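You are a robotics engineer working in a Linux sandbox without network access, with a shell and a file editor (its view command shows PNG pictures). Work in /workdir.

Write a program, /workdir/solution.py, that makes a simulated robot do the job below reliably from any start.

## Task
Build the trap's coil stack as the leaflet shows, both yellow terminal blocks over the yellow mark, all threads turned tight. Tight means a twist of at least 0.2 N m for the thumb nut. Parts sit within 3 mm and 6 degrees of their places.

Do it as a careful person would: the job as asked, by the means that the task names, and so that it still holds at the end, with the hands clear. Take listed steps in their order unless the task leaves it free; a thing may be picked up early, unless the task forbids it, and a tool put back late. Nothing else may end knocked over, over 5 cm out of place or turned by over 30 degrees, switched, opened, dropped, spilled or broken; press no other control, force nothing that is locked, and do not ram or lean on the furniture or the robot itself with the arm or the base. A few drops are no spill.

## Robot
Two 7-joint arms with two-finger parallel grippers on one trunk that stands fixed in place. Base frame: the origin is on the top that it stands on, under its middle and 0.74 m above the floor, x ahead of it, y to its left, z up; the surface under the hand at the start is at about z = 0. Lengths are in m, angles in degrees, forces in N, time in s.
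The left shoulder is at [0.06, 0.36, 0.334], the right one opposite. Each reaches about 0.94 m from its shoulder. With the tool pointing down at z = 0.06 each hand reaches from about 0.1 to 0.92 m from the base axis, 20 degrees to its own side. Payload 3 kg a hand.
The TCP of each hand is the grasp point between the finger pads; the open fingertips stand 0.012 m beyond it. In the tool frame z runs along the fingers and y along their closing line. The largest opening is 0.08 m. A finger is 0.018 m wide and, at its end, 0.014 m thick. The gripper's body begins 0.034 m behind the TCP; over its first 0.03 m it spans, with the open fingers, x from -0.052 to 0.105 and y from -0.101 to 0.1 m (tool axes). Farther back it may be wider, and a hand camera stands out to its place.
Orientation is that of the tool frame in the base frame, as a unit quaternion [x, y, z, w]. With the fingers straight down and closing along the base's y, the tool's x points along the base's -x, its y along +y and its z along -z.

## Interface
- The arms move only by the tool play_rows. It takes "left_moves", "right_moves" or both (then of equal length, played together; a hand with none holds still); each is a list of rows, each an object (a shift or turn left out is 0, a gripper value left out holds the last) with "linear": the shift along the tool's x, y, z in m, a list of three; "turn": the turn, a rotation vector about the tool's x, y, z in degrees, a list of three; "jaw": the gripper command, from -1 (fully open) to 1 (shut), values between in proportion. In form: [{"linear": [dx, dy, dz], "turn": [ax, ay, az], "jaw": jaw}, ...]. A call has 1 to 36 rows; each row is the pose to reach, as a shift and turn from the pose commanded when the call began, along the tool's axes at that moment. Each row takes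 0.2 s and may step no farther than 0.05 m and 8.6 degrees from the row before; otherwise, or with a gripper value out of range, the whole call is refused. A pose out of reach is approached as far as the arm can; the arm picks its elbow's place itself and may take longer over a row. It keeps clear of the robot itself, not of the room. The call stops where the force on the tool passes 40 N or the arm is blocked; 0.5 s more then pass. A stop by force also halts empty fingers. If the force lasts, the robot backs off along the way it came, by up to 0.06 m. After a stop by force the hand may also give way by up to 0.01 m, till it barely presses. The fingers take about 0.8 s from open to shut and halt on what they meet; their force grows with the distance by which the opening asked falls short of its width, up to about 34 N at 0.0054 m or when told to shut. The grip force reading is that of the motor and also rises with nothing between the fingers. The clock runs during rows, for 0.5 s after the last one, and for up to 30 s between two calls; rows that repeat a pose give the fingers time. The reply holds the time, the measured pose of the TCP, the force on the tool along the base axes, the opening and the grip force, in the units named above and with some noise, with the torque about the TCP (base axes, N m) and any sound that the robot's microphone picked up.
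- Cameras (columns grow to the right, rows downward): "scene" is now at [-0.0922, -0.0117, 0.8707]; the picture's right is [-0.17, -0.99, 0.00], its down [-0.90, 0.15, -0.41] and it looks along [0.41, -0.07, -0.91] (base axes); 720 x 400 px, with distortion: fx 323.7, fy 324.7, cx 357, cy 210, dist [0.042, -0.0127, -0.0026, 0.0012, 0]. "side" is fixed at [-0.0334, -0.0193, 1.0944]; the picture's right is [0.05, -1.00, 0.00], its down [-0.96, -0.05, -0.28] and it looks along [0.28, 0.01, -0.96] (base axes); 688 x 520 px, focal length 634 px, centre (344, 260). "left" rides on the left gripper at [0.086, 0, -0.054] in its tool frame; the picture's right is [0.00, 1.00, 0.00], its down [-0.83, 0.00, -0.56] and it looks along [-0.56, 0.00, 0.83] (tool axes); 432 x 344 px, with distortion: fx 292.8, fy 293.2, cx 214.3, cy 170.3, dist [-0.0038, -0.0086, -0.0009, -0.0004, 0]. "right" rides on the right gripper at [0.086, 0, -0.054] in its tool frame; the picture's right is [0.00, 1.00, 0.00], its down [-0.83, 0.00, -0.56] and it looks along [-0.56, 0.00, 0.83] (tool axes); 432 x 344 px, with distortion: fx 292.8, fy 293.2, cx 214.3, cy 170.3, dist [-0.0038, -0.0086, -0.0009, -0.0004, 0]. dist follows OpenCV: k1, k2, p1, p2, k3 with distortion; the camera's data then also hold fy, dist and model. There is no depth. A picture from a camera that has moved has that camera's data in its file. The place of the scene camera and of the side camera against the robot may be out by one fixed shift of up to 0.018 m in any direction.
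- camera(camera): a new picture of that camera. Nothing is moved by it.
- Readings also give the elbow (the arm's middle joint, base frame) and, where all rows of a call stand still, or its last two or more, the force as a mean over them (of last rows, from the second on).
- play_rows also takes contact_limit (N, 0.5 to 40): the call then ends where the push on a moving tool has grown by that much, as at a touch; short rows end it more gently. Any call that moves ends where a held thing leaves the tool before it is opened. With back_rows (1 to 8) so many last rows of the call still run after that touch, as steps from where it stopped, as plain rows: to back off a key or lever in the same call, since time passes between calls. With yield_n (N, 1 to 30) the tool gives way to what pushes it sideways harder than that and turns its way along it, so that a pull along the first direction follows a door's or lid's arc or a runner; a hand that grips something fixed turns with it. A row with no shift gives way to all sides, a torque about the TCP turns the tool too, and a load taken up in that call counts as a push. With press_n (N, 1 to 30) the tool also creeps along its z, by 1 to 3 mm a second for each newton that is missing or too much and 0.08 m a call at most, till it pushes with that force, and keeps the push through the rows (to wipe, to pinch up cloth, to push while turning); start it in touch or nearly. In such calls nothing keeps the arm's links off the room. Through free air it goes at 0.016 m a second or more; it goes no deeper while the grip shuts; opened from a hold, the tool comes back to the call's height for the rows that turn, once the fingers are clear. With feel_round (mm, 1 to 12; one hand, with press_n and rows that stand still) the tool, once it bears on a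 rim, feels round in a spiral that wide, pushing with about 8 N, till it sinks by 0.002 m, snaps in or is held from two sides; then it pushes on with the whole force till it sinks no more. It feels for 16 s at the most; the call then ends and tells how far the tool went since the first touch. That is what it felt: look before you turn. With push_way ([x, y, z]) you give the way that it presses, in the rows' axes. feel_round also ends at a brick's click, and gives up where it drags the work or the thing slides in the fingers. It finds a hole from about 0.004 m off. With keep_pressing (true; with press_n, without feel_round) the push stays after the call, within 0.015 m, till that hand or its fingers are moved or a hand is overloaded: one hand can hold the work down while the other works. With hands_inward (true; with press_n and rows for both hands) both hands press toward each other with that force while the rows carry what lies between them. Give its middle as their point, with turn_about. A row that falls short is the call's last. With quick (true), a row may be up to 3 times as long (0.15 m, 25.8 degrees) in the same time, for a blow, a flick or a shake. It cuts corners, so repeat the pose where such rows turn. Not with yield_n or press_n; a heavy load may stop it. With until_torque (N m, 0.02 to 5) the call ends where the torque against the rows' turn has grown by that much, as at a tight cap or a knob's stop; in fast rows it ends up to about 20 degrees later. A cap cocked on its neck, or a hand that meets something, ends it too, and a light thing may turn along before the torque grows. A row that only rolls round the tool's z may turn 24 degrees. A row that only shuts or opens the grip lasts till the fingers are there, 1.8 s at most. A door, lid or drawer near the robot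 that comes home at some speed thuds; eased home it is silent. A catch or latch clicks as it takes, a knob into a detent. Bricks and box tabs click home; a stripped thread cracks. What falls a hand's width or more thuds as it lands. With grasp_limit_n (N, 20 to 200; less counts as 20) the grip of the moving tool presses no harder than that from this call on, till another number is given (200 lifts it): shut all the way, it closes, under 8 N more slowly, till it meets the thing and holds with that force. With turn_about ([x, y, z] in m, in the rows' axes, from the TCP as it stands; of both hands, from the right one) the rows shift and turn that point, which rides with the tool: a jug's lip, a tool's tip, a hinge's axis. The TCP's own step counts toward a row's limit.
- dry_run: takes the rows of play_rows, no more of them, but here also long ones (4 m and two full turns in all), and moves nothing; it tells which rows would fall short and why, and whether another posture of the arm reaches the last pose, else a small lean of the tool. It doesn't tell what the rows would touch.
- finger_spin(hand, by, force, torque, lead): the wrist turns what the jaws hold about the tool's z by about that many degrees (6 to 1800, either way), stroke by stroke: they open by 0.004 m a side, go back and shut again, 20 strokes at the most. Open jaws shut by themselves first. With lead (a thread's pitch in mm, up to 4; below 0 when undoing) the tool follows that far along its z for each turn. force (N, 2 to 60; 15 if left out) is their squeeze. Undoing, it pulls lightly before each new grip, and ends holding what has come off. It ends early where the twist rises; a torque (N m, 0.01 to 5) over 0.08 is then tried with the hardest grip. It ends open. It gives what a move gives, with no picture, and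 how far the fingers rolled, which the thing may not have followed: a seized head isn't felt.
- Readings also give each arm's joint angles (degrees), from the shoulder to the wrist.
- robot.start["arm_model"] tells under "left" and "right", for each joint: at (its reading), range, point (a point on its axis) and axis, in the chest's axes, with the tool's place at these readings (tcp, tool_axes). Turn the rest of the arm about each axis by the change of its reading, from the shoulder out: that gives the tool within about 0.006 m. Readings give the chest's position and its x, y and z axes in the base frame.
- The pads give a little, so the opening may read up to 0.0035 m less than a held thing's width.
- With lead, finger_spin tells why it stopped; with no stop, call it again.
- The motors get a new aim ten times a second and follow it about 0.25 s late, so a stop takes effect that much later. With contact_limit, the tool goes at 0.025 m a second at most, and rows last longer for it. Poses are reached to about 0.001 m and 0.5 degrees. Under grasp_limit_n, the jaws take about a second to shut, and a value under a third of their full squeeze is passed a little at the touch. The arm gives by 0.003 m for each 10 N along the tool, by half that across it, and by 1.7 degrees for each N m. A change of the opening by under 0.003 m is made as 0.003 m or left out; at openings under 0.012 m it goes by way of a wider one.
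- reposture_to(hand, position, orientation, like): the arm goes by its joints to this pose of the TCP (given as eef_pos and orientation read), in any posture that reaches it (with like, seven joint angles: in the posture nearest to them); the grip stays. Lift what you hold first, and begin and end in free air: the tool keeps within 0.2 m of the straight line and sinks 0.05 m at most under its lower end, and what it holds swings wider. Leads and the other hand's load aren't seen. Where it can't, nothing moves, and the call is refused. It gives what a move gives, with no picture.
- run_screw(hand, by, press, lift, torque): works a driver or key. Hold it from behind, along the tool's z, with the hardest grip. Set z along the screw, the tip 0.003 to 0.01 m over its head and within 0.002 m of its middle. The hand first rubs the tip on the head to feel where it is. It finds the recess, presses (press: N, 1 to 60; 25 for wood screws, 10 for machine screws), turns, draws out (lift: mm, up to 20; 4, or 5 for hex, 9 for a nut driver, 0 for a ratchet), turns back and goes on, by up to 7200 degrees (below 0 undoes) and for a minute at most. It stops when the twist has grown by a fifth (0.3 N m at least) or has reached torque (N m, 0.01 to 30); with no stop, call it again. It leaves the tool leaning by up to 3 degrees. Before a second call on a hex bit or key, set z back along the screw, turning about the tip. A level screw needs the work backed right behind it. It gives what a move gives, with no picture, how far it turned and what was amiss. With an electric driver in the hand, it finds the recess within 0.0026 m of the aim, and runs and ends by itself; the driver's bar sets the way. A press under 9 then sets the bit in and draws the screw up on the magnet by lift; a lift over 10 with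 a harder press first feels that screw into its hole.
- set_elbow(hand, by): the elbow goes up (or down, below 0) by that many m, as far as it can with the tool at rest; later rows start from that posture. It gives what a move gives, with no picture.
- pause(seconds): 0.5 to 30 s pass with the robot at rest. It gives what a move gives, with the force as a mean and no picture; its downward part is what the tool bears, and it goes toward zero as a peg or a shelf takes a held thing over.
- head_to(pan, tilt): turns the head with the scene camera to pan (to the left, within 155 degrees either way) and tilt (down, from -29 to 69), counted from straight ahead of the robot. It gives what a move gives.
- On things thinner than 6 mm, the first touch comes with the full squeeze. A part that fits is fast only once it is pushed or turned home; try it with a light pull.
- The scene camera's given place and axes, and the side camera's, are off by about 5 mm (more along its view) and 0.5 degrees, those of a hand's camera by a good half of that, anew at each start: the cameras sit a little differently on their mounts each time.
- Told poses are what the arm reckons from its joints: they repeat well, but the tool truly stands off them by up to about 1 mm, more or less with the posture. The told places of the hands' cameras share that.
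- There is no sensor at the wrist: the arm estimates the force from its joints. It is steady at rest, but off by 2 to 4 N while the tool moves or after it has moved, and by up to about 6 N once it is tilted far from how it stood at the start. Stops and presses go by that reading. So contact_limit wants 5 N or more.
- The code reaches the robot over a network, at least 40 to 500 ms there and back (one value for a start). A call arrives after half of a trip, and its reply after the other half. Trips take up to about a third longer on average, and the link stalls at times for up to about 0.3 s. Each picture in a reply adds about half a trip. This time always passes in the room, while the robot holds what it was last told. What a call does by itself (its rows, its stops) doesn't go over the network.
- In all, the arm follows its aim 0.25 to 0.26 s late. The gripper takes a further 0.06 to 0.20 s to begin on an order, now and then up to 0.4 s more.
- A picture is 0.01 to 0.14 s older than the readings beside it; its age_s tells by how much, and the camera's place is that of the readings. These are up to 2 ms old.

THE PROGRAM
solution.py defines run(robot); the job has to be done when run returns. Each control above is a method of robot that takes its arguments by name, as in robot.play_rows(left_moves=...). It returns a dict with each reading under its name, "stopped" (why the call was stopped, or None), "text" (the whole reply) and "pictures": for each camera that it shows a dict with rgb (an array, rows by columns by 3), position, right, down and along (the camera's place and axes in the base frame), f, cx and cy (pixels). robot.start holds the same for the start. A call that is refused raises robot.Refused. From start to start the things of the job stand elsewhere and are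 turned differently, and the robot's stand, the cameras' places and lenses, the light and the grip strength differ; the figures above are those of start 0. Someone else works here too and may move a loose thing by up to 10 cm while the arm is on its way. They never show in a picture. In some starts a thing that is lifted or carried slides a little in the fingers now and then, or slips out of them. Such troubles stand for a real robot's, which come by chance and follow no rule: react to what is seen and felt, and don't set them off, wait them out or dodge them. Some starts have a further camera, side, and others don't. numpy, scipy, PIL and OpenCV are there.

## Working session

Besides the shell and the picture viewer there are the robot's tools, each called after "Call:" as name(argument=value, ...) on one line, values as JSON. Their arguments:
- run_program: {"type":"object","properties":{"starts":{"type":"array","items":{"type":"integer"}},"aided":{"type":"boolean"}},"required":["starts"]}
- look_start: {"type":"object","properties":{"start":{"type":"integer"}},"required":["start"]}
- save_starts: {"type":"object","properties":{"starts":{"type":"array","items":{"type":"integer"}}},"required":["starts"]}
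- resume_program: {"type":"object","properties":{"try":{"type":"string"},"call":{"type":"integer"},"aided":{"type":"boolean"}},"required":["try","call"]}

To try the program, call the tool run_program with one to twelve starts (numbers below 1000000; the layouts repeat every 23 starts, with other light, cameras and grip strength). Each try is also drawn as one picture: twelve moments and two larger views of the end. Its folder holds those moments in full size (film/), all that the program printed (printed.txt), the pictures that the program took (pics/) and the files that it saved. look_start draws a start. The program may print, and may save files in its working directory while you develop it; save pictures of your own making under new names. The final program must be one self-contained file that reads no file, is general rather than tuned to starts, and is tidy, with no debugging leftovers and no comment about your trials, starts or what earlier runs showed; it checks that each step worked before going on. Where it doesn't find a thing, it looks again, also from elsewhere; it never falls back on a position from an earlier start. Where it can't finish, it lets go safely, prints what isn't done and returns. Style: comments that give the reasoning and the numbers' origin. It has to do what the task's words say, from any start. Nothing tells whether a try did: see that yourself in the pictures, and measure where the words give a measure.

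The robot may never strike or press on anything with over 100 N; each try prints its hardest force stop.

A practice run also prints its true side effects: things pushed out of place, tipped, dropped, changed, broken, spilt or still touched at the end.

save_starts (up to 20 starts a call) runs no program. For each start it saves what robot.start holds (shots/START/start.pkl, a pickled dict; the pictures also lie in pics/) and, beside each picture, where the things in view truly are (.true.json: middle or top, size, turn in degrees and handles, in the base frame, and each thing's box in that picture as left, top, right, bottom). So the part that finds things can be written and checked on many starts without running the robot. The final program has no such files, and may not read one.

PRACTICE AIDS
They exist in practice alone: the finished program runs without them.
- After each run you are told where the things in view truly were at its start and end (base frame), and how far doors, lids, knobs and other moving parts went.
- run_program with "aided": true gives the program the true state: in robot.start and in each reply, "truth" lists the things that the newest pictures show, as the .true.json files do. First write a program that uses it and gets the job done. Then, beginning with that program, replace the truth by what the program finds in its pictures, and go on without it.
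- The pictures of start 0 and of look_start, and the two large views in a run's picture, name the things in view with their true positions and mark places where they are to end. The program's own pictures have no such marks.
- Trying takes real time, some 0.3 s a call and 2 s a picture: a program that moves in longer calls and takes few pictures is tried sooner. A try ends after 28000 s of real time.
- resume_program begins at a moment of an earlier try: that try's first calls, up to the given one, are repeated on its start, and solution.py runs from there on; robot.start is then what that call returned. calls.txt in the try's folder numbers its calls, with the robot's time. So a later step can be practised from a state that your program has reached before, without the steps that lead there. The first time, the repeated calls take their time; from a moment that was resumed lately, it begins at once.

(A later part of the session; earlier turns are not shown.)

```bash
cd /workdir && ls && wc -l src/* dev/* && cat build.sh && cat src/00_head.py src/10_parts.py
```

```text
build.sh
dev
pics
runs
shots
solution.py
src
start0
    99 src/00_head.py
   168 src/10_parts.py
   305 src/20_vision.py
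   255 src/30_kin.py
   110 src/40_arm.py
   187 src/50_bench.py
   306 src/60_job.py
    49 dev/base0.py
     7 dev/bases.pkl
    23 dev/cal.py
    79 dev/dims.py
    26 dev/e1.py
    35 dev/e2.py
    47 dev/e3.py
    40 dev/e4.py
    30 dev/e5.py
    25 dev/e5base.py
    20 dev/e6.py
    42 dev/fake.py
    24 dev/gen_tight.py
    36 dev/kin0.py
    27 dev/lib.py
    19 dev/mont.py
    33 dev/t_col.py
    49 dev/t_dims.py
    28 dev/t_leaf.py
    15 dev/t_leaf2.py
    12 dev/t_mat.py
     9 dev/t_prof.py
    31 dev/t_reach.py
     9 dev/t_rows.py
    14 dev/t_scene.py
    36 dev/t_sight.py
     9 dev/truth.py
    17 dev/util.py
    54 dev/vis0.py
    61 dev/wrap.py
    35 dev/x_margin.py
  2371 total
#!/bin/sh
# ./build.sh [extra dev files]  |  ./build.sh final
cd /workdir
if [ "$1" = final ]; then cat src/*.py > solution.py; else cat src/*.py dev/wrap.py "$@" > solution.py; fi
python -m py_compile solution.py && rm -rf __pycache__; wc -l solution.py
"""Builds the trap's coil stack on its four rods."""
import collections
import copy
import functools
import itertools
import math

import cv2
import numpy as np
from scipy.optimize import least_squares
from scipy.spatial.transform import Rotation

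MM = 0.001


class Trouble(Exception):
    """A step did not work; the text says what was seen or felt."""


# ---------------------------------------------------------------- poses (4 x 4 matrices)

inv = np.linalg.inv


def frame(axes, origin=(0, 0, 0)):
    pose = np.eye(4)
    pose[:3, :3], pose[:3, 3] = axes, origin
    return pose


def spin(axis, radians):
    """Rotation matrices about x, y or z, for one angle or an array of them."""
    k = "xyz".index(axis)
    i, j = (k + 1) % 3, (k + 2) % 3
    out = np.zeros(np.shape(radians) + (3, 3))
    out[..., i, i] = out[..., j, j] = np.cos(radians)
    out[..., j, i] = np.sin(radians)
    out[..., i, j] = -out[..., j, i]
    out[..., k, k] = 1
    return out


def shift(x=0.0, y=0.0, z=0.0):
    return frame(np.eye(3), (x, y, z))


def turn(axis, degrees):
    return frame(spin(axis, math.radians(degrees)))


def level(x, y, z, yaw):
    return shift(x, y, z) @ turn("z", yaw)


def nudge(six):
    """The pose for a shift (m) and a rotation vector (radians)."""
    return frame(cv2.Rodrigues(np.array(six[3:], float))[0], six[:3])


def offset(start, end):
    """The inverse of nudge: from start to end, in start's axes."""
    step = inv(start) @ end
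    return np.r_[step[:3, 3], Rotation.from_matrix(step[:3, :3]).as_rotvec()]


def size_of(way):
    """An offset as one length, with its turn counted at 0.1 m from the axis."""
    return np.linalg.norm(way * [1, 1, 1, 0.1, 0.1, 0.1])


def raised(pose, height):
    return shift(z=height) @ pose


def apply(pose, points):
    return points @ pose[:3, :3].T + pose[:3, 3]


def heading(pose):
    return math.degrees(math.atan2(pose[1, 0] - pose[0, 1], pose[0, 0] + pose[1, 1]))


def slant(pose):
    """Degrees between a pose's z axis and the upright."""
    return math.degrees(math.acos(min(1.0, max(-1.0, pose[2, 2]))))


def apart(a, b):
    """Level distance between two poses."""
    return math.hypot(*(a[:2, 3] - b[:2, 3]))


def wrap(degrees, period=360):
    return (degrees + period / 2) % period - period / 2


# Fingers down, closing along y, the hand's camera looking along x.
DOWN = turn("y", 180)


# ---------------------------------------------------------------- the parts
# Sizes are in mm and were measured from close pictures of the parts. Each part's frame lies in
# the middle of its underside, with x along its length; terminal blocks and the mark are at -y.

class Solid:
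    """An upright box (size: length and width) or cylinder (size: radius), with holes in it."""

    def __init__(self, x, y, size, low, high, holes=()):
        self.edged = True
        self.round = np.isscalar(size)
        self.middle = np.array([x, y, (low + high) / 2]) * MM
        self.half = np.array([*([size, size] if self.round else np.divide(size, 2)), (high - low) / 2]) * MM
        self.holes = holes

    def edges(self, eye, spacing):
        """Points along the edges that an eye may see, and the edges' directions there."""
        def line(a, b):
            length = np.linalg.norm(b - a)
            share = np.linspace(0, 1, 3 + int(length / spacing))[1:-1, None]
            return self.middle + a + share * (b - a), np.tile((b - a) / length, (len(share), 1))

        up = np.array([0, 0, self.half[2]])
        if self.round:
            radius = self.half[0]
            angle = np.linspace(0, 2 * np.pi, 10 + int(6 * radius / spacing), endpoint=False)
            ring = spin("z", angle)
            pieces = [(self.middle + ring[:, :, 0] * radius + end, ring[:, :, 1]) for end in (up, -up)]
            dx, dy = (eye - self.middle)[:2]
            grazing = math.acos(radius / max(math.hypot(dx, dy), radius))
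            posts = spin("z", math.atan2(dy, dx) + np.array([grazing, -grazing]))[:, :, 0] * radius
        else:
            posts = np.array([(1, 1, 0), (-1, 1, 0), (-1, -1, 0), (1, -1, 0)]) * self.half
            pieces = [line(posts[k - 1] + end, posts[k] + end) for k in range(4) for end in (up, -up)]
        return pieces + [line(post - up, post + up) for post in posts]

    def crossing(self, points, ways):
        """How far along each ray it enters and leaves this solid."""
        points = points - self.middle
        ways = np.where(np.abs(ways) < 1e-9, 1e-9, ways)
        enter = (-np.sign(ways) * self.half - points) / ways
        leave = (np.sign(ways) * self.half - points) / ways
        if self.round:
            a, b = (ways[:, :2] ** 2).sum(1), (points * ways)[:, :2].sum(1)
            root = np.sqrt(np.maximum(b * b - a * ((points[:, :2] ** 2).sum(1) - self.half[0] ** 2), 0))
            enter[:, :2], leave[:, :2] = ((-b - root) / a)[:, None], ((-b + root) / a)[:, None]
        return enter.max(1), leave.min(1)

    def hides(self, points, eye):
        ways = eye - points
        ways /= np.linalg.norm(ways, axis=1)[:, None]
        enter, leave = self.crossing(points, ways)
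        enter = np.maximum(enter, 0)
        hidden = leave - enter > 0.3 * MM
        for hole in self.holes:
            first, last = hole.crossing(points, ways)
            hidden &= (first > enter + 0.1 * MM) | (last < leave - 0.1 * MM)
        return hidden

    def screen(self, place):
        """A copy at a place that only hides things, 1 mm larger since parts have that much play."""
        other = copy.copy(self)
        other.middle, other.half, other.holes, other.edged = apply(place, self.middle), self.half + MM, (), False
        return other

    def corners(self):
        return self.middle + np.array(list(itertools.product((-1, 1), repeat=3))) * self.half


def outline(solids, eye, spacing):
    """The points on the edges of these solids that the eye does see, and their directions."""
    pieces = [piece for solid in solids if solid.edged
              for each in (solid, *solid.holes) for piece in each.edges(eye, spacing)]
    points, ways = (np.vstack(part) for part in zip(*pieces))
    seen = ~np.any([solid.hides(points, eye) for solid in solids], axis=0)
    return points[seen], ways[seen]


RODS = [(47, 36), (-47, 36), (-47, -36), (47, -36)]
BASE_TOP, ROD_TOP = 14, 108


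def tube(x, y, outer, inner, low, high):
    return Solid(x, y, outer, low, high, [Solid(x, y, inner, low, high)])


def plate(hole, middle_hole):
    holes = [Solid(x, y, hole, 0, 5) for x, y in RODS] + [Solid(0, 0, middle_hole, 0, 5)]
    return Solid(0, 0, (118, 96), 0, 5, holes)


class Kind:
    """One kind of part.

    solids: its shape; the first of them gives the outline by which it is searched for.
    tint: its colour against the mat round it, as (log R/G, log B/G, log G), and the spread of that.
    period: the turn (degrees) after which it looks the same; 0 for a round part.
    grip: the hand's turns against the part, the width that the jaws read on it (mm), and the
        height on the part (mm) down to which the fingertips go.
    yellow: where its terminal block or mark is."""

    def __init__(self, name, solids, tint, spread, period, grip=((), 0, 0), count=1, yellow=None):
        self.name, self.solids, self.period, self.count, self.yellow = name, solids, period, count, yellow
        self.tint, self.spread = np.array(tint), np.array(spread)
        self.hand_turns, self.width, self.tips = grip[0], grip[1] * MM, grip[2] * MM
        self.opening = min(self.width + 15 * MM, 0.08)
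        self.corners = np.vstack([solid.corners() for solid in solids])
        self.half = np.abs(self.corners).max(0) * [1, 1, 0.5]
        self.radius = math.hypot(*self.half[:2]) if period else self.half[0]
        first = solids[0]
        # The ways in which it may rest: the pose, the outline's half sizes and the outline's height.
        self.rests = [(np.eye(4), first.half[:1 if first.round else 2], first.middle[2] + first.half[2])]


ANY_TURN = range(0, 360, 15)
# The base plate's rim is bevelled, so its outline lies 2 mm under its top; the rods' tips taper.
BASE = Kind("base", [Solid(0, 0, (180, 150), 0, BASE_TOP - 2), Solid(0, -59, (34, 12), BASE_TOP, BASE_TOP + 0.1),
                     *(Solid(x, y, 2.9, BASE_TOP, ROD_TOP - 3.5) for x, y in RODS)],
            (0.15, 0.35, 0.3), (0.15, 0.45, 0.9), 360, yellow=(0, -59, BASE_TOP))
# A coil is taken across its winding, between the bosses and clear of the terminal block.
COIL = [plate(4.1, 21), tube(0, 0, 37.5, 21, 5, 20), tube(0, 0, 36.2, 21, 20, 22), tube(0, 0, 25.5, 21, 22, 22.1),
        Solid(0, -43.3, (26, 8.4), 5, 16.5), *(tube(x, y, 6.9, 4.1, 5, 22) for x, y in RODS)]
COIL_GRIP = ((90, 270, 78, 102, 258, 282), 74, 6.5)
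RED = Kind("red coil", COIL, (1.2, 0.05, -0.8), (0.45, 0.5, 0.7), 360, COIL_GRIP, yellow=(0, -44, 16))
BLUE = Kind("blue coil", COIL, (-0.18, 0.72, -0.45), (0.22, 0.3, 0.6), 360, COIL_GRIP, yellow=(0, -44, 16))
CRADLE = Kind("cell cradle", [plate(3.5, 7.8), Solid(0, 0, (79.4, 31.5), 5, 16, [Solid(0, 0, (72, 24.5), 5, 16)])],
              (0.37, -0.1, 0.1), (0.12, 0.17, 0.5), 180, ((0, 180), 31, 6.5))
CLAMP = Kind("clamp plate", [plate(3.7, 16), tube(0, 0, 20.3, 16, 5, 19.5)],
             (0.22, 0.15, -0.75), (0.16, 0.32, 0.45), 180, (ANY_TURN, 40, 6.5))
# The cell is held above the 11 mm that go into the pocket.
CELL = Kind("glass cell", [Solid(0, 0, (70, 22), 0, 22)], (0.13, 0.3, 0.2), (0.1, 0.25, 0.5), 180,
            ((0, 180), 21.5, 12.5))
# A sleeve is held by its top, since the rod comes through it toward the palm.
SLEEVE = Kind("spacer sleeve", [tube(0, 0, 8, 3.9, 0, 27.6)], (0.2, 0.15, 0.25), (0.1, 0.15, 0.55), 0,
              (ANY_TURN, 15, 18.5), count=4)
SLEEVE.rests.append((shift(-0.014, 0, 0.008) @ turn("y", 90), np.array([0.014, 0.008]), 0.008))
NUT = Kind("thumb nut", [tube(0, 0, 12.5, 3.1, 5, 15), tube(0, 0, 7.7, 3.1, 0, 5)],
           (0.42, -0.48, -0.05), (0.18, 0.3, 0.45), 0, (ANY_TURN, 25, 4), count=4)
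KINDS = [RED, BLUE, CRADLE, CLAMP, CELL, NUT, SLEEVE]  # the large ones first

# The leaflet's steps 2 to 8: each part and its place on the base.
STEPS = ([(RED, shift(z=0.014)), (CRADLE, shift(z=0.036)), (CELL, shift(z=0.041))]
         + [(SLEEVE, shift(x * MM, y * MM, 0.041)) for x, y in RODS]
         + [(BLUE, shift(z=0.069)), (CLAMP, shift(z=0.091))]
         + [(NUT, shift(x * MM, y * MM, 0.096)) for x, y in RODS[::2] + RODS[1::2]])  # crosswise

# The leaflet itself: a board that leans back by 30 degrees from its lower edge.
LEAFLET = [Solid(0, 151.5, (420, 303), -1, 0)]
LEAFLET_LEAN = turn("x", 60)


class Thing:
    """A part and where it is."""

    def __init__(self, kind, pose):
        self.kind, self.pose, self.merit = kind, pose, 0.0

    def middle(self):
        return self.pose @ shift(z=self.kind.half[2])

    def lying(self):
        return slant(self.pose) > 45

    def footing(self):
        """The level pose on the table under it."""
        along = self.pose[:, 2 if self.lying() else 0]
        return level(*self.middle()[:2, 3], 0, math.degrees(math.atan2(along[1], along[0])))
```

```bash
cd /workdir && cat src/20_vision.py
```

```text
# ---------------------------------------------------------------- seeing

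def sample(image, pixels):
    """The image's values at these pixel places (any leading shape)."""
    flat = pixels.astype(np.float32).reshape(len(pixels), -1, 2)
    values = cv2.remap(image, flat, None, cv2.INTER_LINEAR, borderMode=cv2.BORDER_REPLICATE)
    return values.reshape(pixels.shape[:-1] + image.shape[2:])


def blur(image, sigma):
    return cv2.GaussianBlur(image, (0, 0), sigma)


def edge_field(image, faint):
    """Each pixel's edge as a vector of twice its direction, near 1 long wherever it is not faint.

    So an edge counts the same whatever its contrast and whichever side is the brighter."""
    dx, dy = (cv2.Sobel(image, cv2.CV_32F, *order, scale=1 / 8) for order in ((1, 0), (0, 1)))
    field = np.dstack([(dx * dx - dy * dy).sum(2), 2 * (dx * dy).sum(2)])
    return field / ((dx * dx + dy * dy).sum(2) + faint ** 2)[..., None]


class View:
    """A picture and its camera. mount is the error in the camera's told place, once known."""

    def __init__(self, picture, mount=np.eye(4)):
        self.image = blur(picture["rgb"].astype(np.float32), 0.6)
        self.size = np.array(self.image.shape[1::-1])
        self.focal = np.array([picture["f"], picture.get("fy", picture["f"])])
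        self.centre = np.array([picture["cx"], picture["cy"]])
        self.lens = np.array(picture.get("dist", np.zeros(5)), float)
        axes = np.stack([picture[name] for name in ("right", "down", "along")], 1)
        self.told = frame(Rotation.from_matrix(axes).as_matrix(), picture["position"])
        self.pose = self.told @ mount
        self.open = np.zeros(self.image.shape[:2], np.float32)  # 1 where nothing known is in the way
        self.open[3:-3, 3:-3] = 1
        self.logs = np.log(self.image + 4)
        self.colour = self.logs @ np.array([[1, 0, 0], [-1, -1, 1], [0, 1, 0]], np.float32)

    def pixels(self, points):
        """Where points given in the camera's own frame show (OpenCV's lens model)."""
        x, y = np.moveaxis(np.clip(points[..., :2] / np.maximum(points[..., 2:], 1e-3), -2, 2), -1, 0)
        k1, k2, p1, p2, k3 = self.lens
        r2 = np.minimum(x * x + y * y, 3)
        k = 1 + r2 * (k1 + r2 * (k2 + r2 * k3))
        return np.stack([x * k + 2 * p1 * x * y + p2 * (r2 + 2 * x * x),
                         y * k + 2 * p2 * x * y + p1 * (r2 + 2 * y * y)], -1) * self.focal + self.centre

    def project(self, points):
        return self.pixels(apply(inv(self.pose), points))

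    def on_plane(self, pixels, height):
        """Where these pixels meet a level plane."""
        matrix = np.array([[self.focal[0], 0, self.centre[0]], [0, self.focal[1], self.centre[1]], [0, 0, 1]])
        rays = cv2.undistortPoints(np.array(pixels, float).reshape(-1, 1, 2), matrix, self.lens)[:, 0]
        rays = np.c_[rays, np.ones(len(rays))] @ self.pose[:3, :3].T
        return self.pose[:3, 3] + rays * (height - self.pose[2, 3]) / np.minimum(rays[:, 2:], -1e-3)

    def shows(self, points):
        return sample(self.open, self.project(points)) > 0.99

    def patch(self, corners):
        """The pixels behind which the convex thing with these corners lies."""
        hull = cv2.convexHull(self.project(corners).round().astype(np.int32))
        return cv2.fillConvexPoly(np.zeros(self.open.shape, np.uint8), hull, 1) > 0

    def cover(self, corners):
        self.open[cv2.dilate(self.patch(corners).astype(np.uint8), np.ones((5, 5))) > 0] = 0

    def keep_to(self, wanted):
        """Leaves out the pixels that look at places on the table which are not wanted."""
        coarse = np.dstack(np.meshgrid(*(np.arange(2, length, 4) for length in self.size)))
        keep = wanted(self.on_plane(coarse, 0.01)).reshape(coarse.shape[:2]).astype(np.float32)
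        self.open *= cv2.resize(keep, tuple(self.size), interpolation=cv2.INTER_NEAREST)

    def mat(self):
        """1 on the mat: the greenest of what shows, by some 0.25 in log colour, under any lamp."""
        red, blue, _ = np.moveaxis(blur(self.colour, 1.0), 2, 0)
        purple = np.where(np.abs(blue) < 0.55, red + 0.25 * blue, 1)
        return (purple < np.percentile(purple[self.open > 0], 5) + 0.15).astype(np.float32)

    def tints(self):
        """Each pixel's colour less that of the mat round it, which takes out the light's colour."""
        weight = cv2.erode(self.mat * self.open, np.ones((5, 5)))[..., None]
        small = cv2.resize(np.dstack([self.colour * weight, weight]), None, fx=1 / 8, fy=1 / 8,
                           interpolation=cv2.INTER_AREA)
        small = blur(small, 2) + 0.02 * blur(small, 8) + 1e-4 * small.mean((0, 1))
        return self.colour - cv2.resize(small[..., :3] / (small[..., 3:] + 1e-12), tuple(self.size))

    def strange(self):
        """From 0 on the mat to 1 on other things. Brightness counts least, because of shadows."""
        return np.clip(np.linalg.norm(self.tints * np.float32([16, 7, 2.5]), axis=2) - 1, 0, 1)

    def edges_near(self, pose, solids, window):
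        """For points on a shape's edges, the picture's strongest edge within a window (pixels).

        Gives the points, where their edges are, the normals there, and which have an edge at all.
        The pose is that of the shape in the camera's frame."""
        eye = inv(pose)[:3, 3]
        points, ways = outline(solids, eye, 7 * np.linalg.norm(eye) / self.focal[0])
        at = self.pixels(apply(pose, points))
        along = self.pixels(apply(pose, points + ways * 1e-4)) - at
        length = np.linalg.norm(along, axis=1)
        usable = (sample(self.open, at) > 0.99) & (length > 0.3 * np.median(length))  # not seen end-on
        if not usable.any():
            return points[usable], at[usable], at[usable], usable[usable]
        points, at, along = points[usable], at[usable], (along / (length[:, None] + 1e-12))[usable]
        normal = along[:, ::-1] * [1, -1]
        steps = np.arange(-window - 1, window + 1.01, 0.25)
        lines = at[:, None] + steps[:, None] * normal[:, None]
        profile = sum(sample(self.image, lines + k * along[:, None]) for k in (-1, 0, 1)) / 3
        slope, steps = np.linalg.norm(profile[:, 4:] - profile[:, :-4], axis=2), steps[2:-2]
        peak = (slope[:, 1:-1] >= slope[:, 2:]) & (slope[:, 1:-1] >= slope[:, :-2])
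        merit = peak * slope[:, 1:-1] * np.exp(-(steps[1:-1] / window) ** 2)
        rows, best = np.arange(len(points)), merit.argmax(1) + 1
        before, top, after = (slope[rows, best + k] for k in (-1, 0, 1))
        place = steps[best] + 0.125 * (before - after) / np.minimum(before - 2 * top + after, -1e-6)
        clear = peak.any(1) & (top > 1.5 + 0.03 * profile.mean((1, 2)))  # above the picture's grain
        return points, at + place[:, None] * normal, normal, clear


def fit(views, solids, placing, spread, window):
    """Finds the numbers for which a shape's edges lie best on the edges in the pictures.

    placing(numbers, view) is the shape's pose in that camera's frame; the numbers are expected
    to be 0, give or take spread. Gives them, and the share of edge points that then have an edge
    within a pixel."""
    spread = np.array(spread, float)
    numbers = np.zeros(len(spread))
    for width in np.geomspace(max(window, 2), 1.5, 6):
        matches = [view.edges_near(placing(numbers, view), solids, width) for view in views]
        clear = np.concatenate([match[3] for match in matches])
        if clear.sum() < 8:
            return numbers, 0.0

        def misses(trial):
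            return np.concatenate([((view.pixels(apply(placing(trial, view), points)) - at) * normal).sum(1)
                                   for view, (points, at, normal, _) in zip(views, matches)])[clear]

        miss = misses(numbers)
        slopes = np.stack([(misses(numbers + step) - miss) / 0.01 for step in np.diag(spread) * 0.01], 1)
        change = np.zeros(len(spread))
        for _ in range(5):  # least squares with Cauchy weights, so that stray edges count little
            weight = 1 / (1 + ((miss + slopes @ change) / (width / 3)) ** 2) / (width / 2) ** 2
            change = -np.linalg.solve(slopes.T * weight @ slopes + np.eye(len(spread)),
                                      slopes.T * weight @ miss + numbers / spread)
        numbers = numbers + change * spread
    return numbers, (np.abs(misses(numbers)) < 1).sum() / len(clear)


def spreads(x, y, z, about_x, about_y, about_z):
    """Spreads for fit, from mm and degrees."""
    return np.r_[np.array([x, y, z]) * MM, np.radians([about_x, about_y, about_z])] + 1e-6


def refine(view, solids, pose, spread, leeway, axes=None):
    """The pose near the given one that suits the picture, and the share of its edges that were found.

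    Edges are sought up to leeway (m) away. The spreads count in the frame axes, or in the pose's own."""
    axes = pose if axes is None else axes
    before, after = inv(view.pose) @ axes, inv(axes) @ pose
    window = leeway * view.focal[0] / np.linalg.norm((before @ after)[:3, 3])
    numbers, share = fit([view], solids, lambda six, _: before @ nudge(six) @ after, spread, window)
    return axes @ nudge(numbers) @ after, share


def search(view, kind, alike, half, height):
    """Level poses at which an outline (half sizes; one for a circle) of the kind's colour shows.

    The picture is redrawn from above on the outline's plane, and there the outline is tried at
    every place and turn: edges along it, the kind's colour inside it and not round it."""
    cell = float(max(max(half) / 22, (view.pose[2, 3] - height) / view.focal[0], 0.8 * MM))
    border = view.on_plane(np.array(list(itertools.product((0, 0.5, 1), repeat=2))) * view.size, height)[:, :2]
    reach = 1.8 * view.pose[2, 3]  # up to 60 degrees aslant
    low, high = np.clip([border.min(0), border.max(0)], view.pose[:2, 3] - reach, view.pose[:2, 3] + reach)
    margin = int(1.15 * np.linalg.norm(half) / cell) + 6
    xs, ys = (np.arange(a - margin * cell, b + margin * cell, cell) for a, b in zip(low, high))
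    pixels = view.project(np.dstack([*np.meshgrid(xs, ys), np.full((len(ys), len(xs)), height)]))
    shown = sample(view.open, pixels)
    tinted = sample(alike, pixels) * shown
    # Only where there is some of the colour is the costly part done.
    some = cv2.blur(tinted, (int(1.6 * min(half) / cell),) * 2) > 0.15
    _, _, boxes, _ = cv2.connectedComponentsWithStats(cv2.dilate(some.astype(np.uint8), np.ones((5, 5))))
    grid = np.dstack(np.meshgrid(*[np.arange(-margin, margin + 1) * cell] * 2))
    yaws = np.arange(0, 180, math.degrees(2.5 * cell / max(half))) if len(half) == 2 else [0]
    stencils = [stencil(grid @ spin("z", math.radians(yaw))[:2, :2], half, cell, yaw) for yaw in yaws]
    found = []
    for left, top, width, depth, _ in boxes[1:]:
        left, top = max(left - margin, 0), max(top - margin, 0)
        area = np.s_[top:top + depth + 2 * margin, left:left + width + 2 * margin]
        if min(shown[area].shape) <= 2 * margin:
            continue
        layers = np.dstack([edge_field(sample(view.logs, pixels[area]), 0.03) * shown[area][..., None], tinted[area]])
        scores = np.array([cv2.matchTemplate(layers, each, cv2.TM_CCORR) for each in stencils])
        best = scores.max(0)
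        peaks = (best == cv2.dilate(best, np.ones((9, 9)))) & (best > 0.5)
        for row, column in np.argwhere(peaks):
            pose = level(xs[left + margin + column], ys[top + margin + row], 0, yaws[scores[:, row, column].argmax()])
            found.append((best[row, column], pose))
    return [pose for _, pose in sorted(found, key=lambda each: -each[0])[:kind.count + 2]]


def stencil(grid, half, cell, yaw):
    """Weights for edge_field and likeness that score about 2 on a perfect outline."""
    if len(half) == 1:
        outside, facing = np.linalg.norm(grid, axis=2) - half[0], np.arctan2(grid[..., 1], grid[..., 0])
    else:
        beyond = np.abs(grid) - half
        outside, facing = beyond.max(2), beyond.argmax(2) * np.pi / 2 + math.radians(yaw)
    rim = np.exp(-(outside / (1.2 * cell)) ** 2)
    inside = (outside < 0) & (outside > -0.5 * min(half))
    around = (outside > 2 * cell) & (outside < 6 * cell)
    return np.dstack([np.cos(2 * facing) * rim / rim.sum(), np.sin(2 * facing) * rim / rim.sum(),
                      inside / inside.sum() - 0.7 * around / around.sum()]).astype(np.float32)


def likeness(view, kind):
    """From 0 to 1, how well each pixel's colour suits the kind."""
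    return np.exp(-(((view.tints - kind.tint) / kind.spread) ** 2).sum(2) / 4).astype(np.float32) * view.strange


def resemblance(view, kind, pose, alike):
    """From 0 to 1: the part's colour shows on it, mat shows round it, and enough of it is in view."""
    eye = apply(inv(pose), view.pose[:3, 3])
    rim = view.project(apply(pose, outline(kind.solids, eye, 0.004)[0]))
    margin = 3 + 0.1 * np.ptp(rim, axis=0).max()
    pixels = np.dstack(np.meshgrid(*np.linspace(rim.min(0) - margin, rim.max(0) + margin, 48).T))
    behind = apply(inv(pose), view.on_plane(pixels, -0.01))
    hit = np.array([solid.hides(behind, eye).reshape(48, 48) for solid in kind.solids])
    shown, body = sample(view.open, pixels) > 0.99, hit.any(0)
    wide, narrow = (cv2.dilate(body.astype(np.uint8), np.ones((size, size))) for size in (9, 3))
    own, around = hit[0] & ~hit[1:].any(0) & shown, (wide > narrow) & shown
    if own.sum() < 10 or around.sum() < 10 or shown[body].mean() < 0.65:
        return 0.0
    return sample(alike, pixels)[own].mean() * (1 - sample(view.strange, pixels)[around].mean())


def candidates(view, kind):
    """Where a part of this kind may lie on the table, each with a merit from 0 to 1."""
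    alike = likeness(view, kind)
    for rest, half, height in kind.rests:
        for footing in search(view, kind, alike, half, height):
            if kind.yellow:  # the outline leaves two turns; the yellow patch tells them apart
                turns = [footing, footing @ turn("z", 180)]
                patch = (np.array(kind.yellow) + np.outer(range(-8, 9, 2), (1, 0, 0))) * MM
                spots = np.array([apply(each, patch) for each in turns])
                yellowness = np.median(-sample(view.tints, view.project(spots))[..., 1], 1)
                yellowness[view.shows(spots).mean(1) < 0.7] = 0.25  # out of sight: between yes and no
                if abs(yellowness[0] - yellowness[1]) < 0.15:
                    continue
                footing = turns[yellowness.argmax()]
            spread = spreads(4, 4, 0, 0, 0, 5 * (len(half) - 1))
            pose, share = refine(view, kind.solids, footing @ rest, spread, 3 * MM, footing)
            thing = Thing(kind, pose)
            # From aslant a standing sleeve looks much like a lying one, and it is the likelier.
            yield share * resemblance(view, kind, pose, alike) * (0.75 if thing.lying() else 1), thing


def sightings(view, kinds):
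    """The parts that the picture shows. Where candidates overlap, plates win, and then merit."""
    found, taken = [], np.zeros(view.open.shape, bool)
    ranked = sorted((each for kind in kinds for each in candidates(view, kind) if each[0] > 0.22),
                    key=lambda each: (each[1].kind.radius < 0.05, -each[0]))
    for merit, thing in ranked:
        patch = view.patch(apply(thing.pose, thing.kind.solids[0].corners()))
        if taken[patch].mean() < 0.25:
            thing.merit = merit
            found.append(thing)
            taken |= patch
    return found


def find_leaflet(view):
    """The level pose of the leaflet's lower edge, or None.

    Every place and turn before the robot is tried: the board's outline has to lie on edges,
    with mat in front of it and none on it."""
    field, mat = blur(edge_field(view.logs, 0.04), 2.5), blur(view.mat, 2)
    points, ways = outline(LEAFLET, np.array([0, 0.16, 1]), 0.035)
    points, ahead = apply(LEAFLET_LEAN, points), apply(LEAFLET_LEAN, points + ways * 0.01)
    across = np.linspace(-0.2, 0.2, 9)
    before = np.c_[across, np.full(9, -0.02), np.zeros(9)]
    board = apply(LEAFLET_LEAN, np.array([(x, y, 0) for x in across for y in (0.02, 0.1)]))
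    places = np.array(list(itertools.product(np.arange(0.2, 0.75, 0.01), np.arange(-0.45, 0.45, 0.012), [0])))
    best = (-1, None)
    for yaw in range(-155, -24, 2):
        def seen(where, some):
            return view.project(where[:, None] + apply(turn("z", yaw), some))

        likely = places[sample(mat, seen(places, before)).mean(1) - sample(mat, seen(places, board)).mean(1) > 0.6]
        if len(likely):
            at = seen(likely, points)
            dx, dy = np.moveaxis(seen(likely, ahead) - at, 2, 0)
            facing = 2 * np.arctan2(dx, -dy)
            score = (sample(field, at) * np.dstack([np.cos(facing), np.sin(facing)])).sum(2).mean(1)
            best = max(best, (score.max(), level(*likely[score.argmax()], yaw)), key=lambda each: each[0])
    if best[1] is None:
        return None
    pose, share = refine(view, LEAFLET, best[1] @ LEAFLET_LEAN, spreads(15, 15, 5, 1.5, 0.5, 3), 0.02, best[1])
    edge = pose @ inv(LEAFLET_LEAN)
    return level(*edge[:2, 3], 0, heading(edge)) if share > 0.45 else None
```

```bash
cd /workdir && cat src/30_kin.py src/40_arm.py
```

```text
# ---------------------------------------------------------------- the arms' shape and reach

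# Link lengths and joint ranges as the robot's arm model gives them, with all joints at zero.
# The left arm is the mirror image of the right one.
UPPER_ARM = np.array([0.0825, 0, 0.316])
FOREARM = np.array([-0.0825, 0, 0.384])
WRIST = np.array([-0.088, 0, 0.207])
LOWEST = np.array([-164, -99, -164, 6, -164, -33, -209])
HIGHEST = np.array([164, 99, 164, 174, 164, 130, 119])  # joint 6 cut short: hand off the forearm

# Balls that cover the right arm: link, x, y, z, radius (mm). Links 0 to 2 are counted from the
# shoulder, 3 from the elbow, 4 and 5 from the wrist, and 6, the gripper and its camera, from the TCP.
BALLS = np.array(
    [(0, 0, y, z, 62) for y, z in ((-68, 0), (68, 0), (-30, -75), (30, -75))]
    + [(1, 0, y, 80, 60) for y in (-30, 30)]
    + [(2, 0, 0, 160, 60), (2, 35, 0, 240, 66), (3, 0, -52, 0, 60), (3, 0, 52, 0, 60),
       (3, -50, 0, 60, 66), (3, -82, 0, 130, 58), (3, -82, 0, 190, 56),
       (4, 0, 45, -140, 50), (4, 0, 75, -75, 42), (4, 0, 75, 0, 55), (4, 0, 0, 0, 55),
       (5, -45, 0, 0, 55), (5, -88, 0, -5, 50), (5, -88, 0, 40, 48),
       (6, 0, 0, -120, 45), (6, 0, -58, -125, 32), (6, 0, 58, -125, 32),
       (6, 0, -91, -45, 12), (6, 0, 91, -45, 12), (6, -30, 0, -58, 22),
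       (6, 86, 0, -54, 20), (6, 52, 0, -68, 16), (6, 72, 0, -85, 18)]
    + [(6, 0, y, -64, 30) for y in (-75, -45, -15, 15, 45, 75)], float) * [1, MM, MM, MM, MM]


def finger_balls(opening):
    """Balls round both fingers, which are 14 mm thick at the end and thicker toward the root."""
    return np.array([(6, 0, side * (opening / 2 + out), z, radius) for side in (-1, 1)
                     for out, z, radius in ((0.007, 0.002, 0.011), (0.009, -0.013, 0.012),
                                            (0.013, -0.026, 0.014))])


def load_balls(held):
    """Balls round a part whose pose is given in the tool's frame."""
    steps = [np.linspace(0.012 - a, a - 0.012, 4) if a > 0.015 else [0] for a in held.kind.half[:2]]
    middles = apply(held.middle(), np.array(list(itertools.product(*steps, [0]))))
    return np.c_[np.full(len(middles), 6), middles, np.full(len(middles), 0.016)]


class Linkage:
    """Where an arm's links are for given joint angles (degrees), and the other way round."""

    def __init__(self, side):
        self.side = side  # 1 for the left arm, -1 for the right
        self.shoulder = np.array([0.06, 0.36 * side, 0.334])
        self.sense = np.array([-side, 1, -side, 1, -side, 1, -side])

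    def links(self, joints):
        """Axes and origins of the seven links, for one posture or an array of them."""
        angles = np.radians(joints) * self.sense
        axes = list(itertools.accumulate((spin("zy"[i % 2], angles[..., i]) for i in range(7)), np.matmul))
        elbow = self.shoulder + axes[2] @ UPPER_ARM
        wrist = elbow + axes[3] @ FOREARM
        shoulder = np.broadcast_to(self.shoulder, elbow.shape)
        return axes, [shoulder] * 3 + [elbow, wrist, wrist, wrist + axes[5] @ WRIST]

    def tool(self, joints):
        axes, origins = self.links(joints)
        return frame(axes[6], origins[6])

    def balls(self, joints, balls):
        """The balls' middles in the base frame: postures by balls by 3."""
        axes, origins = (np.stack(part, 1)[:, balls[:, 0].astype(int)] for part in self.links(joints))
        local = balls[:, 1:4].copy()
        local[balls[:, 0] < 6, 1] *= -self.side
        return origins + np.einsum("knij,nj->kni", axes, local)

    def postures(self, pose):
        """All postures that give this tool pose, with joint 7 stepped through its range.

        Joint 7 fixes the wrist's place, that fixes the elbow's bend, and the line from the
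        shoulder to the wrist, seen from both sides of the wrist, then fixes joints 5 and 6."""
        q7 = np.radians(np.arange(LOWEST[6], HIGHEST[6], 1.5)) * self.sense[6]
        hand = pose[:3, :3] @ spin("z", -q7)
        span = pose[:3, 3] - hand @ WRIST - self.shoulder
        upper, fore = np.linalg.norm(UPPER_ARM), np.linalg.norm(FOREARM)
        found = []
        with np.errstate(invalid="ignore", divide="ignore"):
            q4 = (np.arccos(((span ** 2).sum(1) - upper ** 2 - fore ** 2) / (2 * upper * fore))
                  + math.atan2(UPPER_ARM[0], UPPER_ARM[2]) - math.atan2(FOREARM[0], FOREARM[2]))
            from_arm = spin("y", -q4) @ UPPER_ARM + FOREARM
            from_hand = np.einsum("nji,nj->ni", hand, span)
            for flip in (1, -1):
                q6 = (np.arctan2(-from_hand[:, 0], from_hand[:, 2])
                      + flip * np.arccos(from_arm[:, 2] / np.hypot(from_hand[:, 0], from_hand[:, 2])))
                between = np.einsum("nij,nj->ni", spin("y", q6), from_hand)
                q5 = np.arctan2(0, from_arm[:, 0]) - np.arctan2(between[:, 1], between[:, 0])
                m = hand @ spin("y", -q6) @ spin("z", -q5) @ spin("y", -q4)
                for k in (1, -1):
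                    found.append(np.c_[np.arctan2(k * m[:, 1, 2], k * m[:, 0, 2]), k * np.arccos(m[:, 2, 2]),
                                       np.arctan2(k * m[:, 2, 1], -k * m[:, 2, 0]), q4, q5, q6, q7])
            joints = (np.degrees(np.vstack(found)) * self.sense - LOWEST) % 360 + LOWEST
            return joints[(joints <= HIGHEST).all(1)]

    def follow(self, joints, pose):
        """The postures along a straight move, which the arm makes with the least joint motion."""
        start = self.tool(joints)
        way = offset(start, pose)
        steps = 1 + int(max(np.linalg.norm(way[:3]) / 0.012, np.linalg.norm(way[3:]) / 0.1))
        path = [joints]
        for k in [*range(1, steps + 1), steps]:
            axes, origins = self.links(path[-1])
            pivots = np.array([axes[i][:, (2, 1)[i % 2]] for i in range(7)]) * self.sense[:, None]
            jacobian = np.vstack([np.cross(pivots, origins[6] - np.array(origins)).T, pivots.T])
            error = offset(frame(axes[6], origins[6]), start @ nudge(way * k / steps))
            error = np.r_[axes[6] @ error[:3], axes[6] @ error[3:]]
            path.append(path[-1] + np.degrees(np.linalg.pinv(jacobian) @ error))


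def room_to_limits(joints):
    return np.minimum(joints - LOWEST, HIGHEST - joints).min(-1)


def awkwardness(joints):
    """A cost for postures near a joint's limit or twisted far from elbow-up."""
    near = np.exp(-np.minimum(joints - LOWEST, HIGHEST - joints) / 6).sum(-1)
    return 3 * near + ((joints[..., [0, 2, 4]] / [200, 130, 160]) ** 2).sum(-1)


def block(pose, half, radius=0.0):
    """An obstacle: a box with these half sizes, grown by radius in its own x and y."""
    return inv(pose), half, radius


def blocks_of(thing):
    """A block for each piece of a part that is worth one."""
    return [block(thing.pose @ shift(*solid.middle), solid.half * [1 - solid.round, 1 - solid.round, 1],
                  solid.half[0] * solid.round) for solid in thing.kind.solids if solid.half[2] > 2 * MM]


def distances(points, blocks):
    """From each point to the nearest block."""
    poses, halves, radii = (np.array(part, np.float32) for part in zip(*blocks))
    local = points.reshape(-1, 3).astype(np.float32) @ poses[:, :3, :3].reshape(-1, 3).T
    beyond = np.maximum(np.abs(local + poses[:, :3, 3].ravel()) - halves.ravel(), 0) ** 2
    across = np.maximum(np.sqrt(beyond[:, 0::3] + beyond[:, 1::3]) - radii, 0)
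    return np.sqrt((across ** 2 + beyond[:, 2::3]).min(1)).reshape(points.shape[:-1])


def pedestal(side):
    """An arm's fixed column and the foot that trails behind it, as the cameras show them."""
    return [block(shift(0.06, 0.36 * side, 0.15), (0, 0, 0.15), 0.064),
            block(shift(0.0, 0.36 * side, 0.04), (0.06, 0.005, 0.045), 0.07),
            block(shift(-0.03, 0.36 * side, 0.01), (0.045, 0.075, 0.012), 0.02)]


# The head's post: a round foot, a plate on it, the bar, and the head.
POST = [block(shift(0, 0, 0.045), (0, 0, 0.045), 0.05),
        block(shift(-0.016, 0, 0.1), (0.09, 0.025, 0.012)),
        block(shift(0, 0, 0.5), (0, 0, 0.4), 0.022),
        block(shift(-0.04, 0, 0.88), (0, 0, 0.08), 0.11)]


class Space:
    """Tells where one arm may be, with what it holds, and finds ways there.

    other: blocks for the other arm. barred: tool poses that the robot would not go to."""

    def __init__(self, linkage, blocks, other, opening, held=None, barred=()):
        self.linkage, self.barred = linkage, barred
        self.blocks, self.own, self.other = blocks + POST, pedestal(linkage.side), other + pedestal(-linkage.side)
        self.hand = np.vstack([BALLS, finger_balls(opening)])
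        self.laden = np.vstack([self.hand, load_balls(held)]) if held else self.hand

    def clearance(self, joints, at_work=False):
        """The least room round each posture, less the 15 mm that the robot keeps from itself.

        In case something has been overlooked, the links stay 60 mm over the table and the hand
        30 mm. At work the fingers may come down to it, and their load is meant to touch."""
        balls = self.hand if at_work else self.laden
        link, radius = balls[:, 0], balls[:, 4]
        middles = self.linkage.balls(joints, balls)

        def room(first_link, blocks):
            return (distances(middles[:, link >= first_link], blocks) - radius[link >= first_link]).min(1)

        height = middles[..., 2] - radius - np.where(link < 6, 0.06, 0 if at_work else 0.03)
        outer, inner = link >= 4, link <= 2
        pairs = np.linalg.norm(middles[:, outer, None] - middles[:, None, inner], axis=3)
        itself = [(pairs - radius[outer, None] - radius[inner]).min((1, 2)), room(3, self.own), room(2, self.other)]
        return np.min([room(1, self.blocks), height[:, :len(BALLS) if at_work else None].min(1),
                       np.min(itself, 0) - 0.015], 0)

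    def allows(self, path):
        """Whether a straight move through these postures stays in range and 2 mm off everything."""
        return (room_to_limits(path).min() > 1.5 and np.abs(np.diff(path, axis=0)).max() < 12
                and self.clearance(path, True).min() > 0.002)

    def reach(self, start, end, near):
        """The cheapest posture at start from which a straight move gets to end: (cost, joints)."""
        options = self.linkage.postures(end)
        options = options[room_to_limits(options) > 3]
        if not len(options) or any(size_of(offset(start, pose)) < 0.03 for pose in self.barred):
            return None
        room = self.clearance(options, True)
        cost = awkwardness(options) + np.abs(options - near).max(1) / 300 + 3 * np.exp(-room / 0.012)
        cost[room < 0.003] = np.inf
        for _ in range(6):
            if cost.min() == np.inf:
                break
            best = options[cost.argmin()]
            path = self.linkage.follow(best, start)
            if self.allows(path) and room_to_limits(path).min() > 3 and self.clearance(path[-1:])[0] > 0.01:
                return cost.min() + awkwardness(path[-1]) / 2, path[-1]
            cost[np.abs(options - best).max(1) < 15] = np.inf
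        return None

    def route(self, start, goal, rng, direct=True):
        """Postures from start to goal, with a free straight line in joint space between each two."""
        ends = np.array([start, goal])
        at_ends = self.clearance(ends) - 0.001
        steepest = max(60, *(slant(self.linkage.tool(q) @ DOWN) + 10 for q in (start, goal)))

        def roomy(path):  # 15 mm off everything, or less close to an end that has less
            need = (at_ends + np.abs(path[:, None] - ends).max(2) * 0.0005).min(1)
            return (self.clearance(path) >= np.minimum(need, 0.015)).all()

        def free(a, b):
            path = np.linspace(a, b, 2 + int(np.abs(a - b).max() / 1.5))
            if self.linkage.links(path)[0][6][:, 2, 2].max() > -math.cos(math.radians(steepest)):
                return False
            return roomy(path[::5]) and roomy(path)

        def shorten(path):
            if len(path) <= 2:
                return path
            last = next(k for k in range(len(path) - 1, 0, -1) if k == 1 or free(path[0], path[k]))
            return path[:1] + shorten(path[last:])

        if direct:  # straight there, or else over things
            over = [self.linkage.follow(q, raised(self.linkage.tool(q), 0.08))[-1] for q in ends]
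            for between in ([], over[:1], over[1:], over):
                path = [start, *between, goal]
                if all(room_to_limits(q) > 2 for q in between) and all(map(free, path, path[1:])):
                    return path
        # Two trees grow from the ends, toward postures strewn ever wider round the direct line.
        trees = [[[start]], [[goal]]]
        for k in range(2500):
            aim = start + (goal - start) * rng.random() + rng.normal(0, 12 + min(k / 8, 45), 7)
            aim = np.clip(aim, LOWEST + 3, HIGHEST - 3)
            tree, other = trees[k % 2], trees[1 - k % 2]
            branch = min(tree, key=lambda b: np.abs(b[-1] - aim).sum())
            aim = branch[-1] + (aim - branch[-1]) * min(1, rng.uniform(10, 60) / np.abs(aim - branch[-1]).max())
            if not (roomy(aim[None]) and free(branch[-1], aim)):
                continue
            tree.append(branch + [aim])
            facing = min(other, key=lambda b: np.abs(b[-1] - aim).sum())
            if free(aim, facing[-1]):
                path = tree[-1] + facing[::-1]
                path = path if k % 2 == 0 else path[::-1]
                return shorten(path) if direct else path
        return None



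# ---------------------------------------------------------------- moving one arm

PARKED = np.array([0, -35, 0, 105, 0, 110, -45.0])  # high on its own side, out of the head's view


class Arm:
    """One arm with its gripper and camera. readings is shared by both and kept up to date."""

    def __init__(self, robot, readings, name):
        self.robot, self.readings, self.name = robot, readings, name
        self.linkage = Linkage(1 if name == "left" else -1)
        self.aim = self.pose()  # the commanded pose, from which rows count
        self.opening = 0.08
        self.held = None  # a Thing, with its pose in the tool's frame
        self.lost_at = None  # the tool's pose when a part slipped out
        self.mount = np.eye(4)
        self.barred = []  # tool poses that the robot refused or fell short of
        self.base = None  # the base's pose as this arm's joints and camera have it
        self.camera = inv(self.aim) @ View(robot.start["pictures"][name]).pose

    def call(self, control, **arguments):
        reply = getattr(self.robot, control)(**arguments)
        self.readings.update(reply)
        return reply

    def read(self, what):
        return self.readings[f"{self.name}_{what}"]

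    def pose(self):
        return frame(Rotation.from_quat(self.read("orientation")).as_matrix(), self.read("eef_pos"))

    def joints(self):
        return np.array(self.read("joint angles"))

    def grips(self, kind):
        """Whether the jaws stand at this kind's width. Pads give, and round parts sink into their grooves."""
        return abs(self.read("finger_gap") - kind.width) < 2.5 * MM and self.read("finger_force") > 8

    def arrive(self, goal, stopped, slack):
        """Notes where a move ended. A row that falls short is not told, so the pose is checked too."""
        error = offset(goal, self.pose())
        astray = np.linalg.norm(error[:3]) > slack or np.linalg.norm(error[3:]) > math.radians(3)
        self.aim = self.pose() if stopped or astray else goal
        if self.held and ("left the tool" in (stopped or "") or self.read("finger_gap") < self.held.kind.width - 5 * MM):
            name, self.held, self.lost_at = self.held.kind.name, None, self.pose()
            raise Trouble(f"the {name} slipped out of the fingers")
        if astray and not stopped:
            raise Trouble(f"the {self.name} arm fell short of its aim")

    def slide(self, goal, step=0.025, **options):
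        """A straight move. Gives why it was stopped early, if it was."""
        way = offset(self.aim, goal)
        count = max(1, min(36, math.ceil(max(np.linalg.norm(way[:3]) / step, np.linalg.norm(way[3:]) / 0.1))))
        rows = [{"linear": (way[:3] * k / count).tolist(), "turn": np.degrees(way[3:] * k / count).tolist()}
                for k in range(1, count + 1)]
        stopped = self.call("play_rows", **{f"{self.name}_moves": rows}, **options)["stopped"]
        self.arrive(goal, stopped, 4 * MM)
        return stopped

    def feel(self, goal, newtons=7):
        """A slow straight move that ends at a touch. Under 6 N the force's own error would stop it."""
        return self.slide(goal, 0.005, contact_limit=newtons)

    def feel_for_hole(self):
        """Spirals on what the part bears on until it sinks. Gives whether it sank."""
        start = self.pose()
        rows = [{"linear": [0, 0, 0]}] * 3
        self.call("play_rows", **{f"{self.name}_moves": rows}, press_n=8, feel_round=4, push_way=(-start[2, :3]).tolist())
        self.arrive(self.pose(), None, 4 * MM)
        return start[2, 3] - self.aim[2, 3] > 2 * MM

    def set_jaws(self, opening, **options):
        self.call("play_rows", **{f"{self.name}_moves": [{"jaw": 1 - opening / 0.04}]}, **options)
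        self.opening = max(opening, self.read("finger_gap"))

    def swing(self, joints):
        """A move that is straight in the joints, cut up to keep reposture_to's bounds. False if refused."""
        start = self.joints()
        track = self.linkage.links(np.linspace(start, joints, 21))[1][6]
        if (np.linalg.norm(track - np.linspace(track[0], track[-1], 21), axis=1).max() > 0.15
                or track[:, 2].min() < track[[0, -1], 2].min() - 0.035):
            return self.swing((start + joints) / 2) and self.swing(joints)
        goal = self.linkage.tool(joints)
        try:
            stopped = self.call("reposture_to", hand=self.name, position=goal[:3, 3].tolist(), like=joints.tolist(),
                                orientation=Rotation.from_matrix(goal[:3, :3]).as_quat().tolist())["stopped"]
        except self.robot.Refused:
            return False
        self.arrive(goal, stopped, 4 * MM)
        if stopped:
            raise Trouble(f"the {self.name} arm was stopped on its way: {stopped}")
        return True

    def view(self):
        """A picture from the hand's camera, without the fingers."""
        view = View(self.call("camera", camera=self.name)["pictures"][self.name], self.mount)
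        inner = self.read("finger_gap") / 2
        for side in (-1, 1):
            view.cover(apply(self.pose(), np.array(
                [(x, side * (inner + y), z) for x in (-0.0105, 0.0105)
                 for y, z in ((0, 0.012), (0.014, 0.012), (0, -0.034), (0.028, -0.034))])))
        return view

    def blocks(self, joints):
        """This arm in a posture, as an obstacle for the other."""
        balls = BALLS[[0, 1, 2, 3, 6, 8, 9, 12, 15, 18, 21, 26, 29, 34]]
        middles = self.linkage.balls(joints[None], balls)[0]
        return [block(shift(*middle), (0, 0, radius), radius) for middle, radius in zip(middles, balls[:, 4] + 0.04 * (balls[:, 0] > 0))]
```

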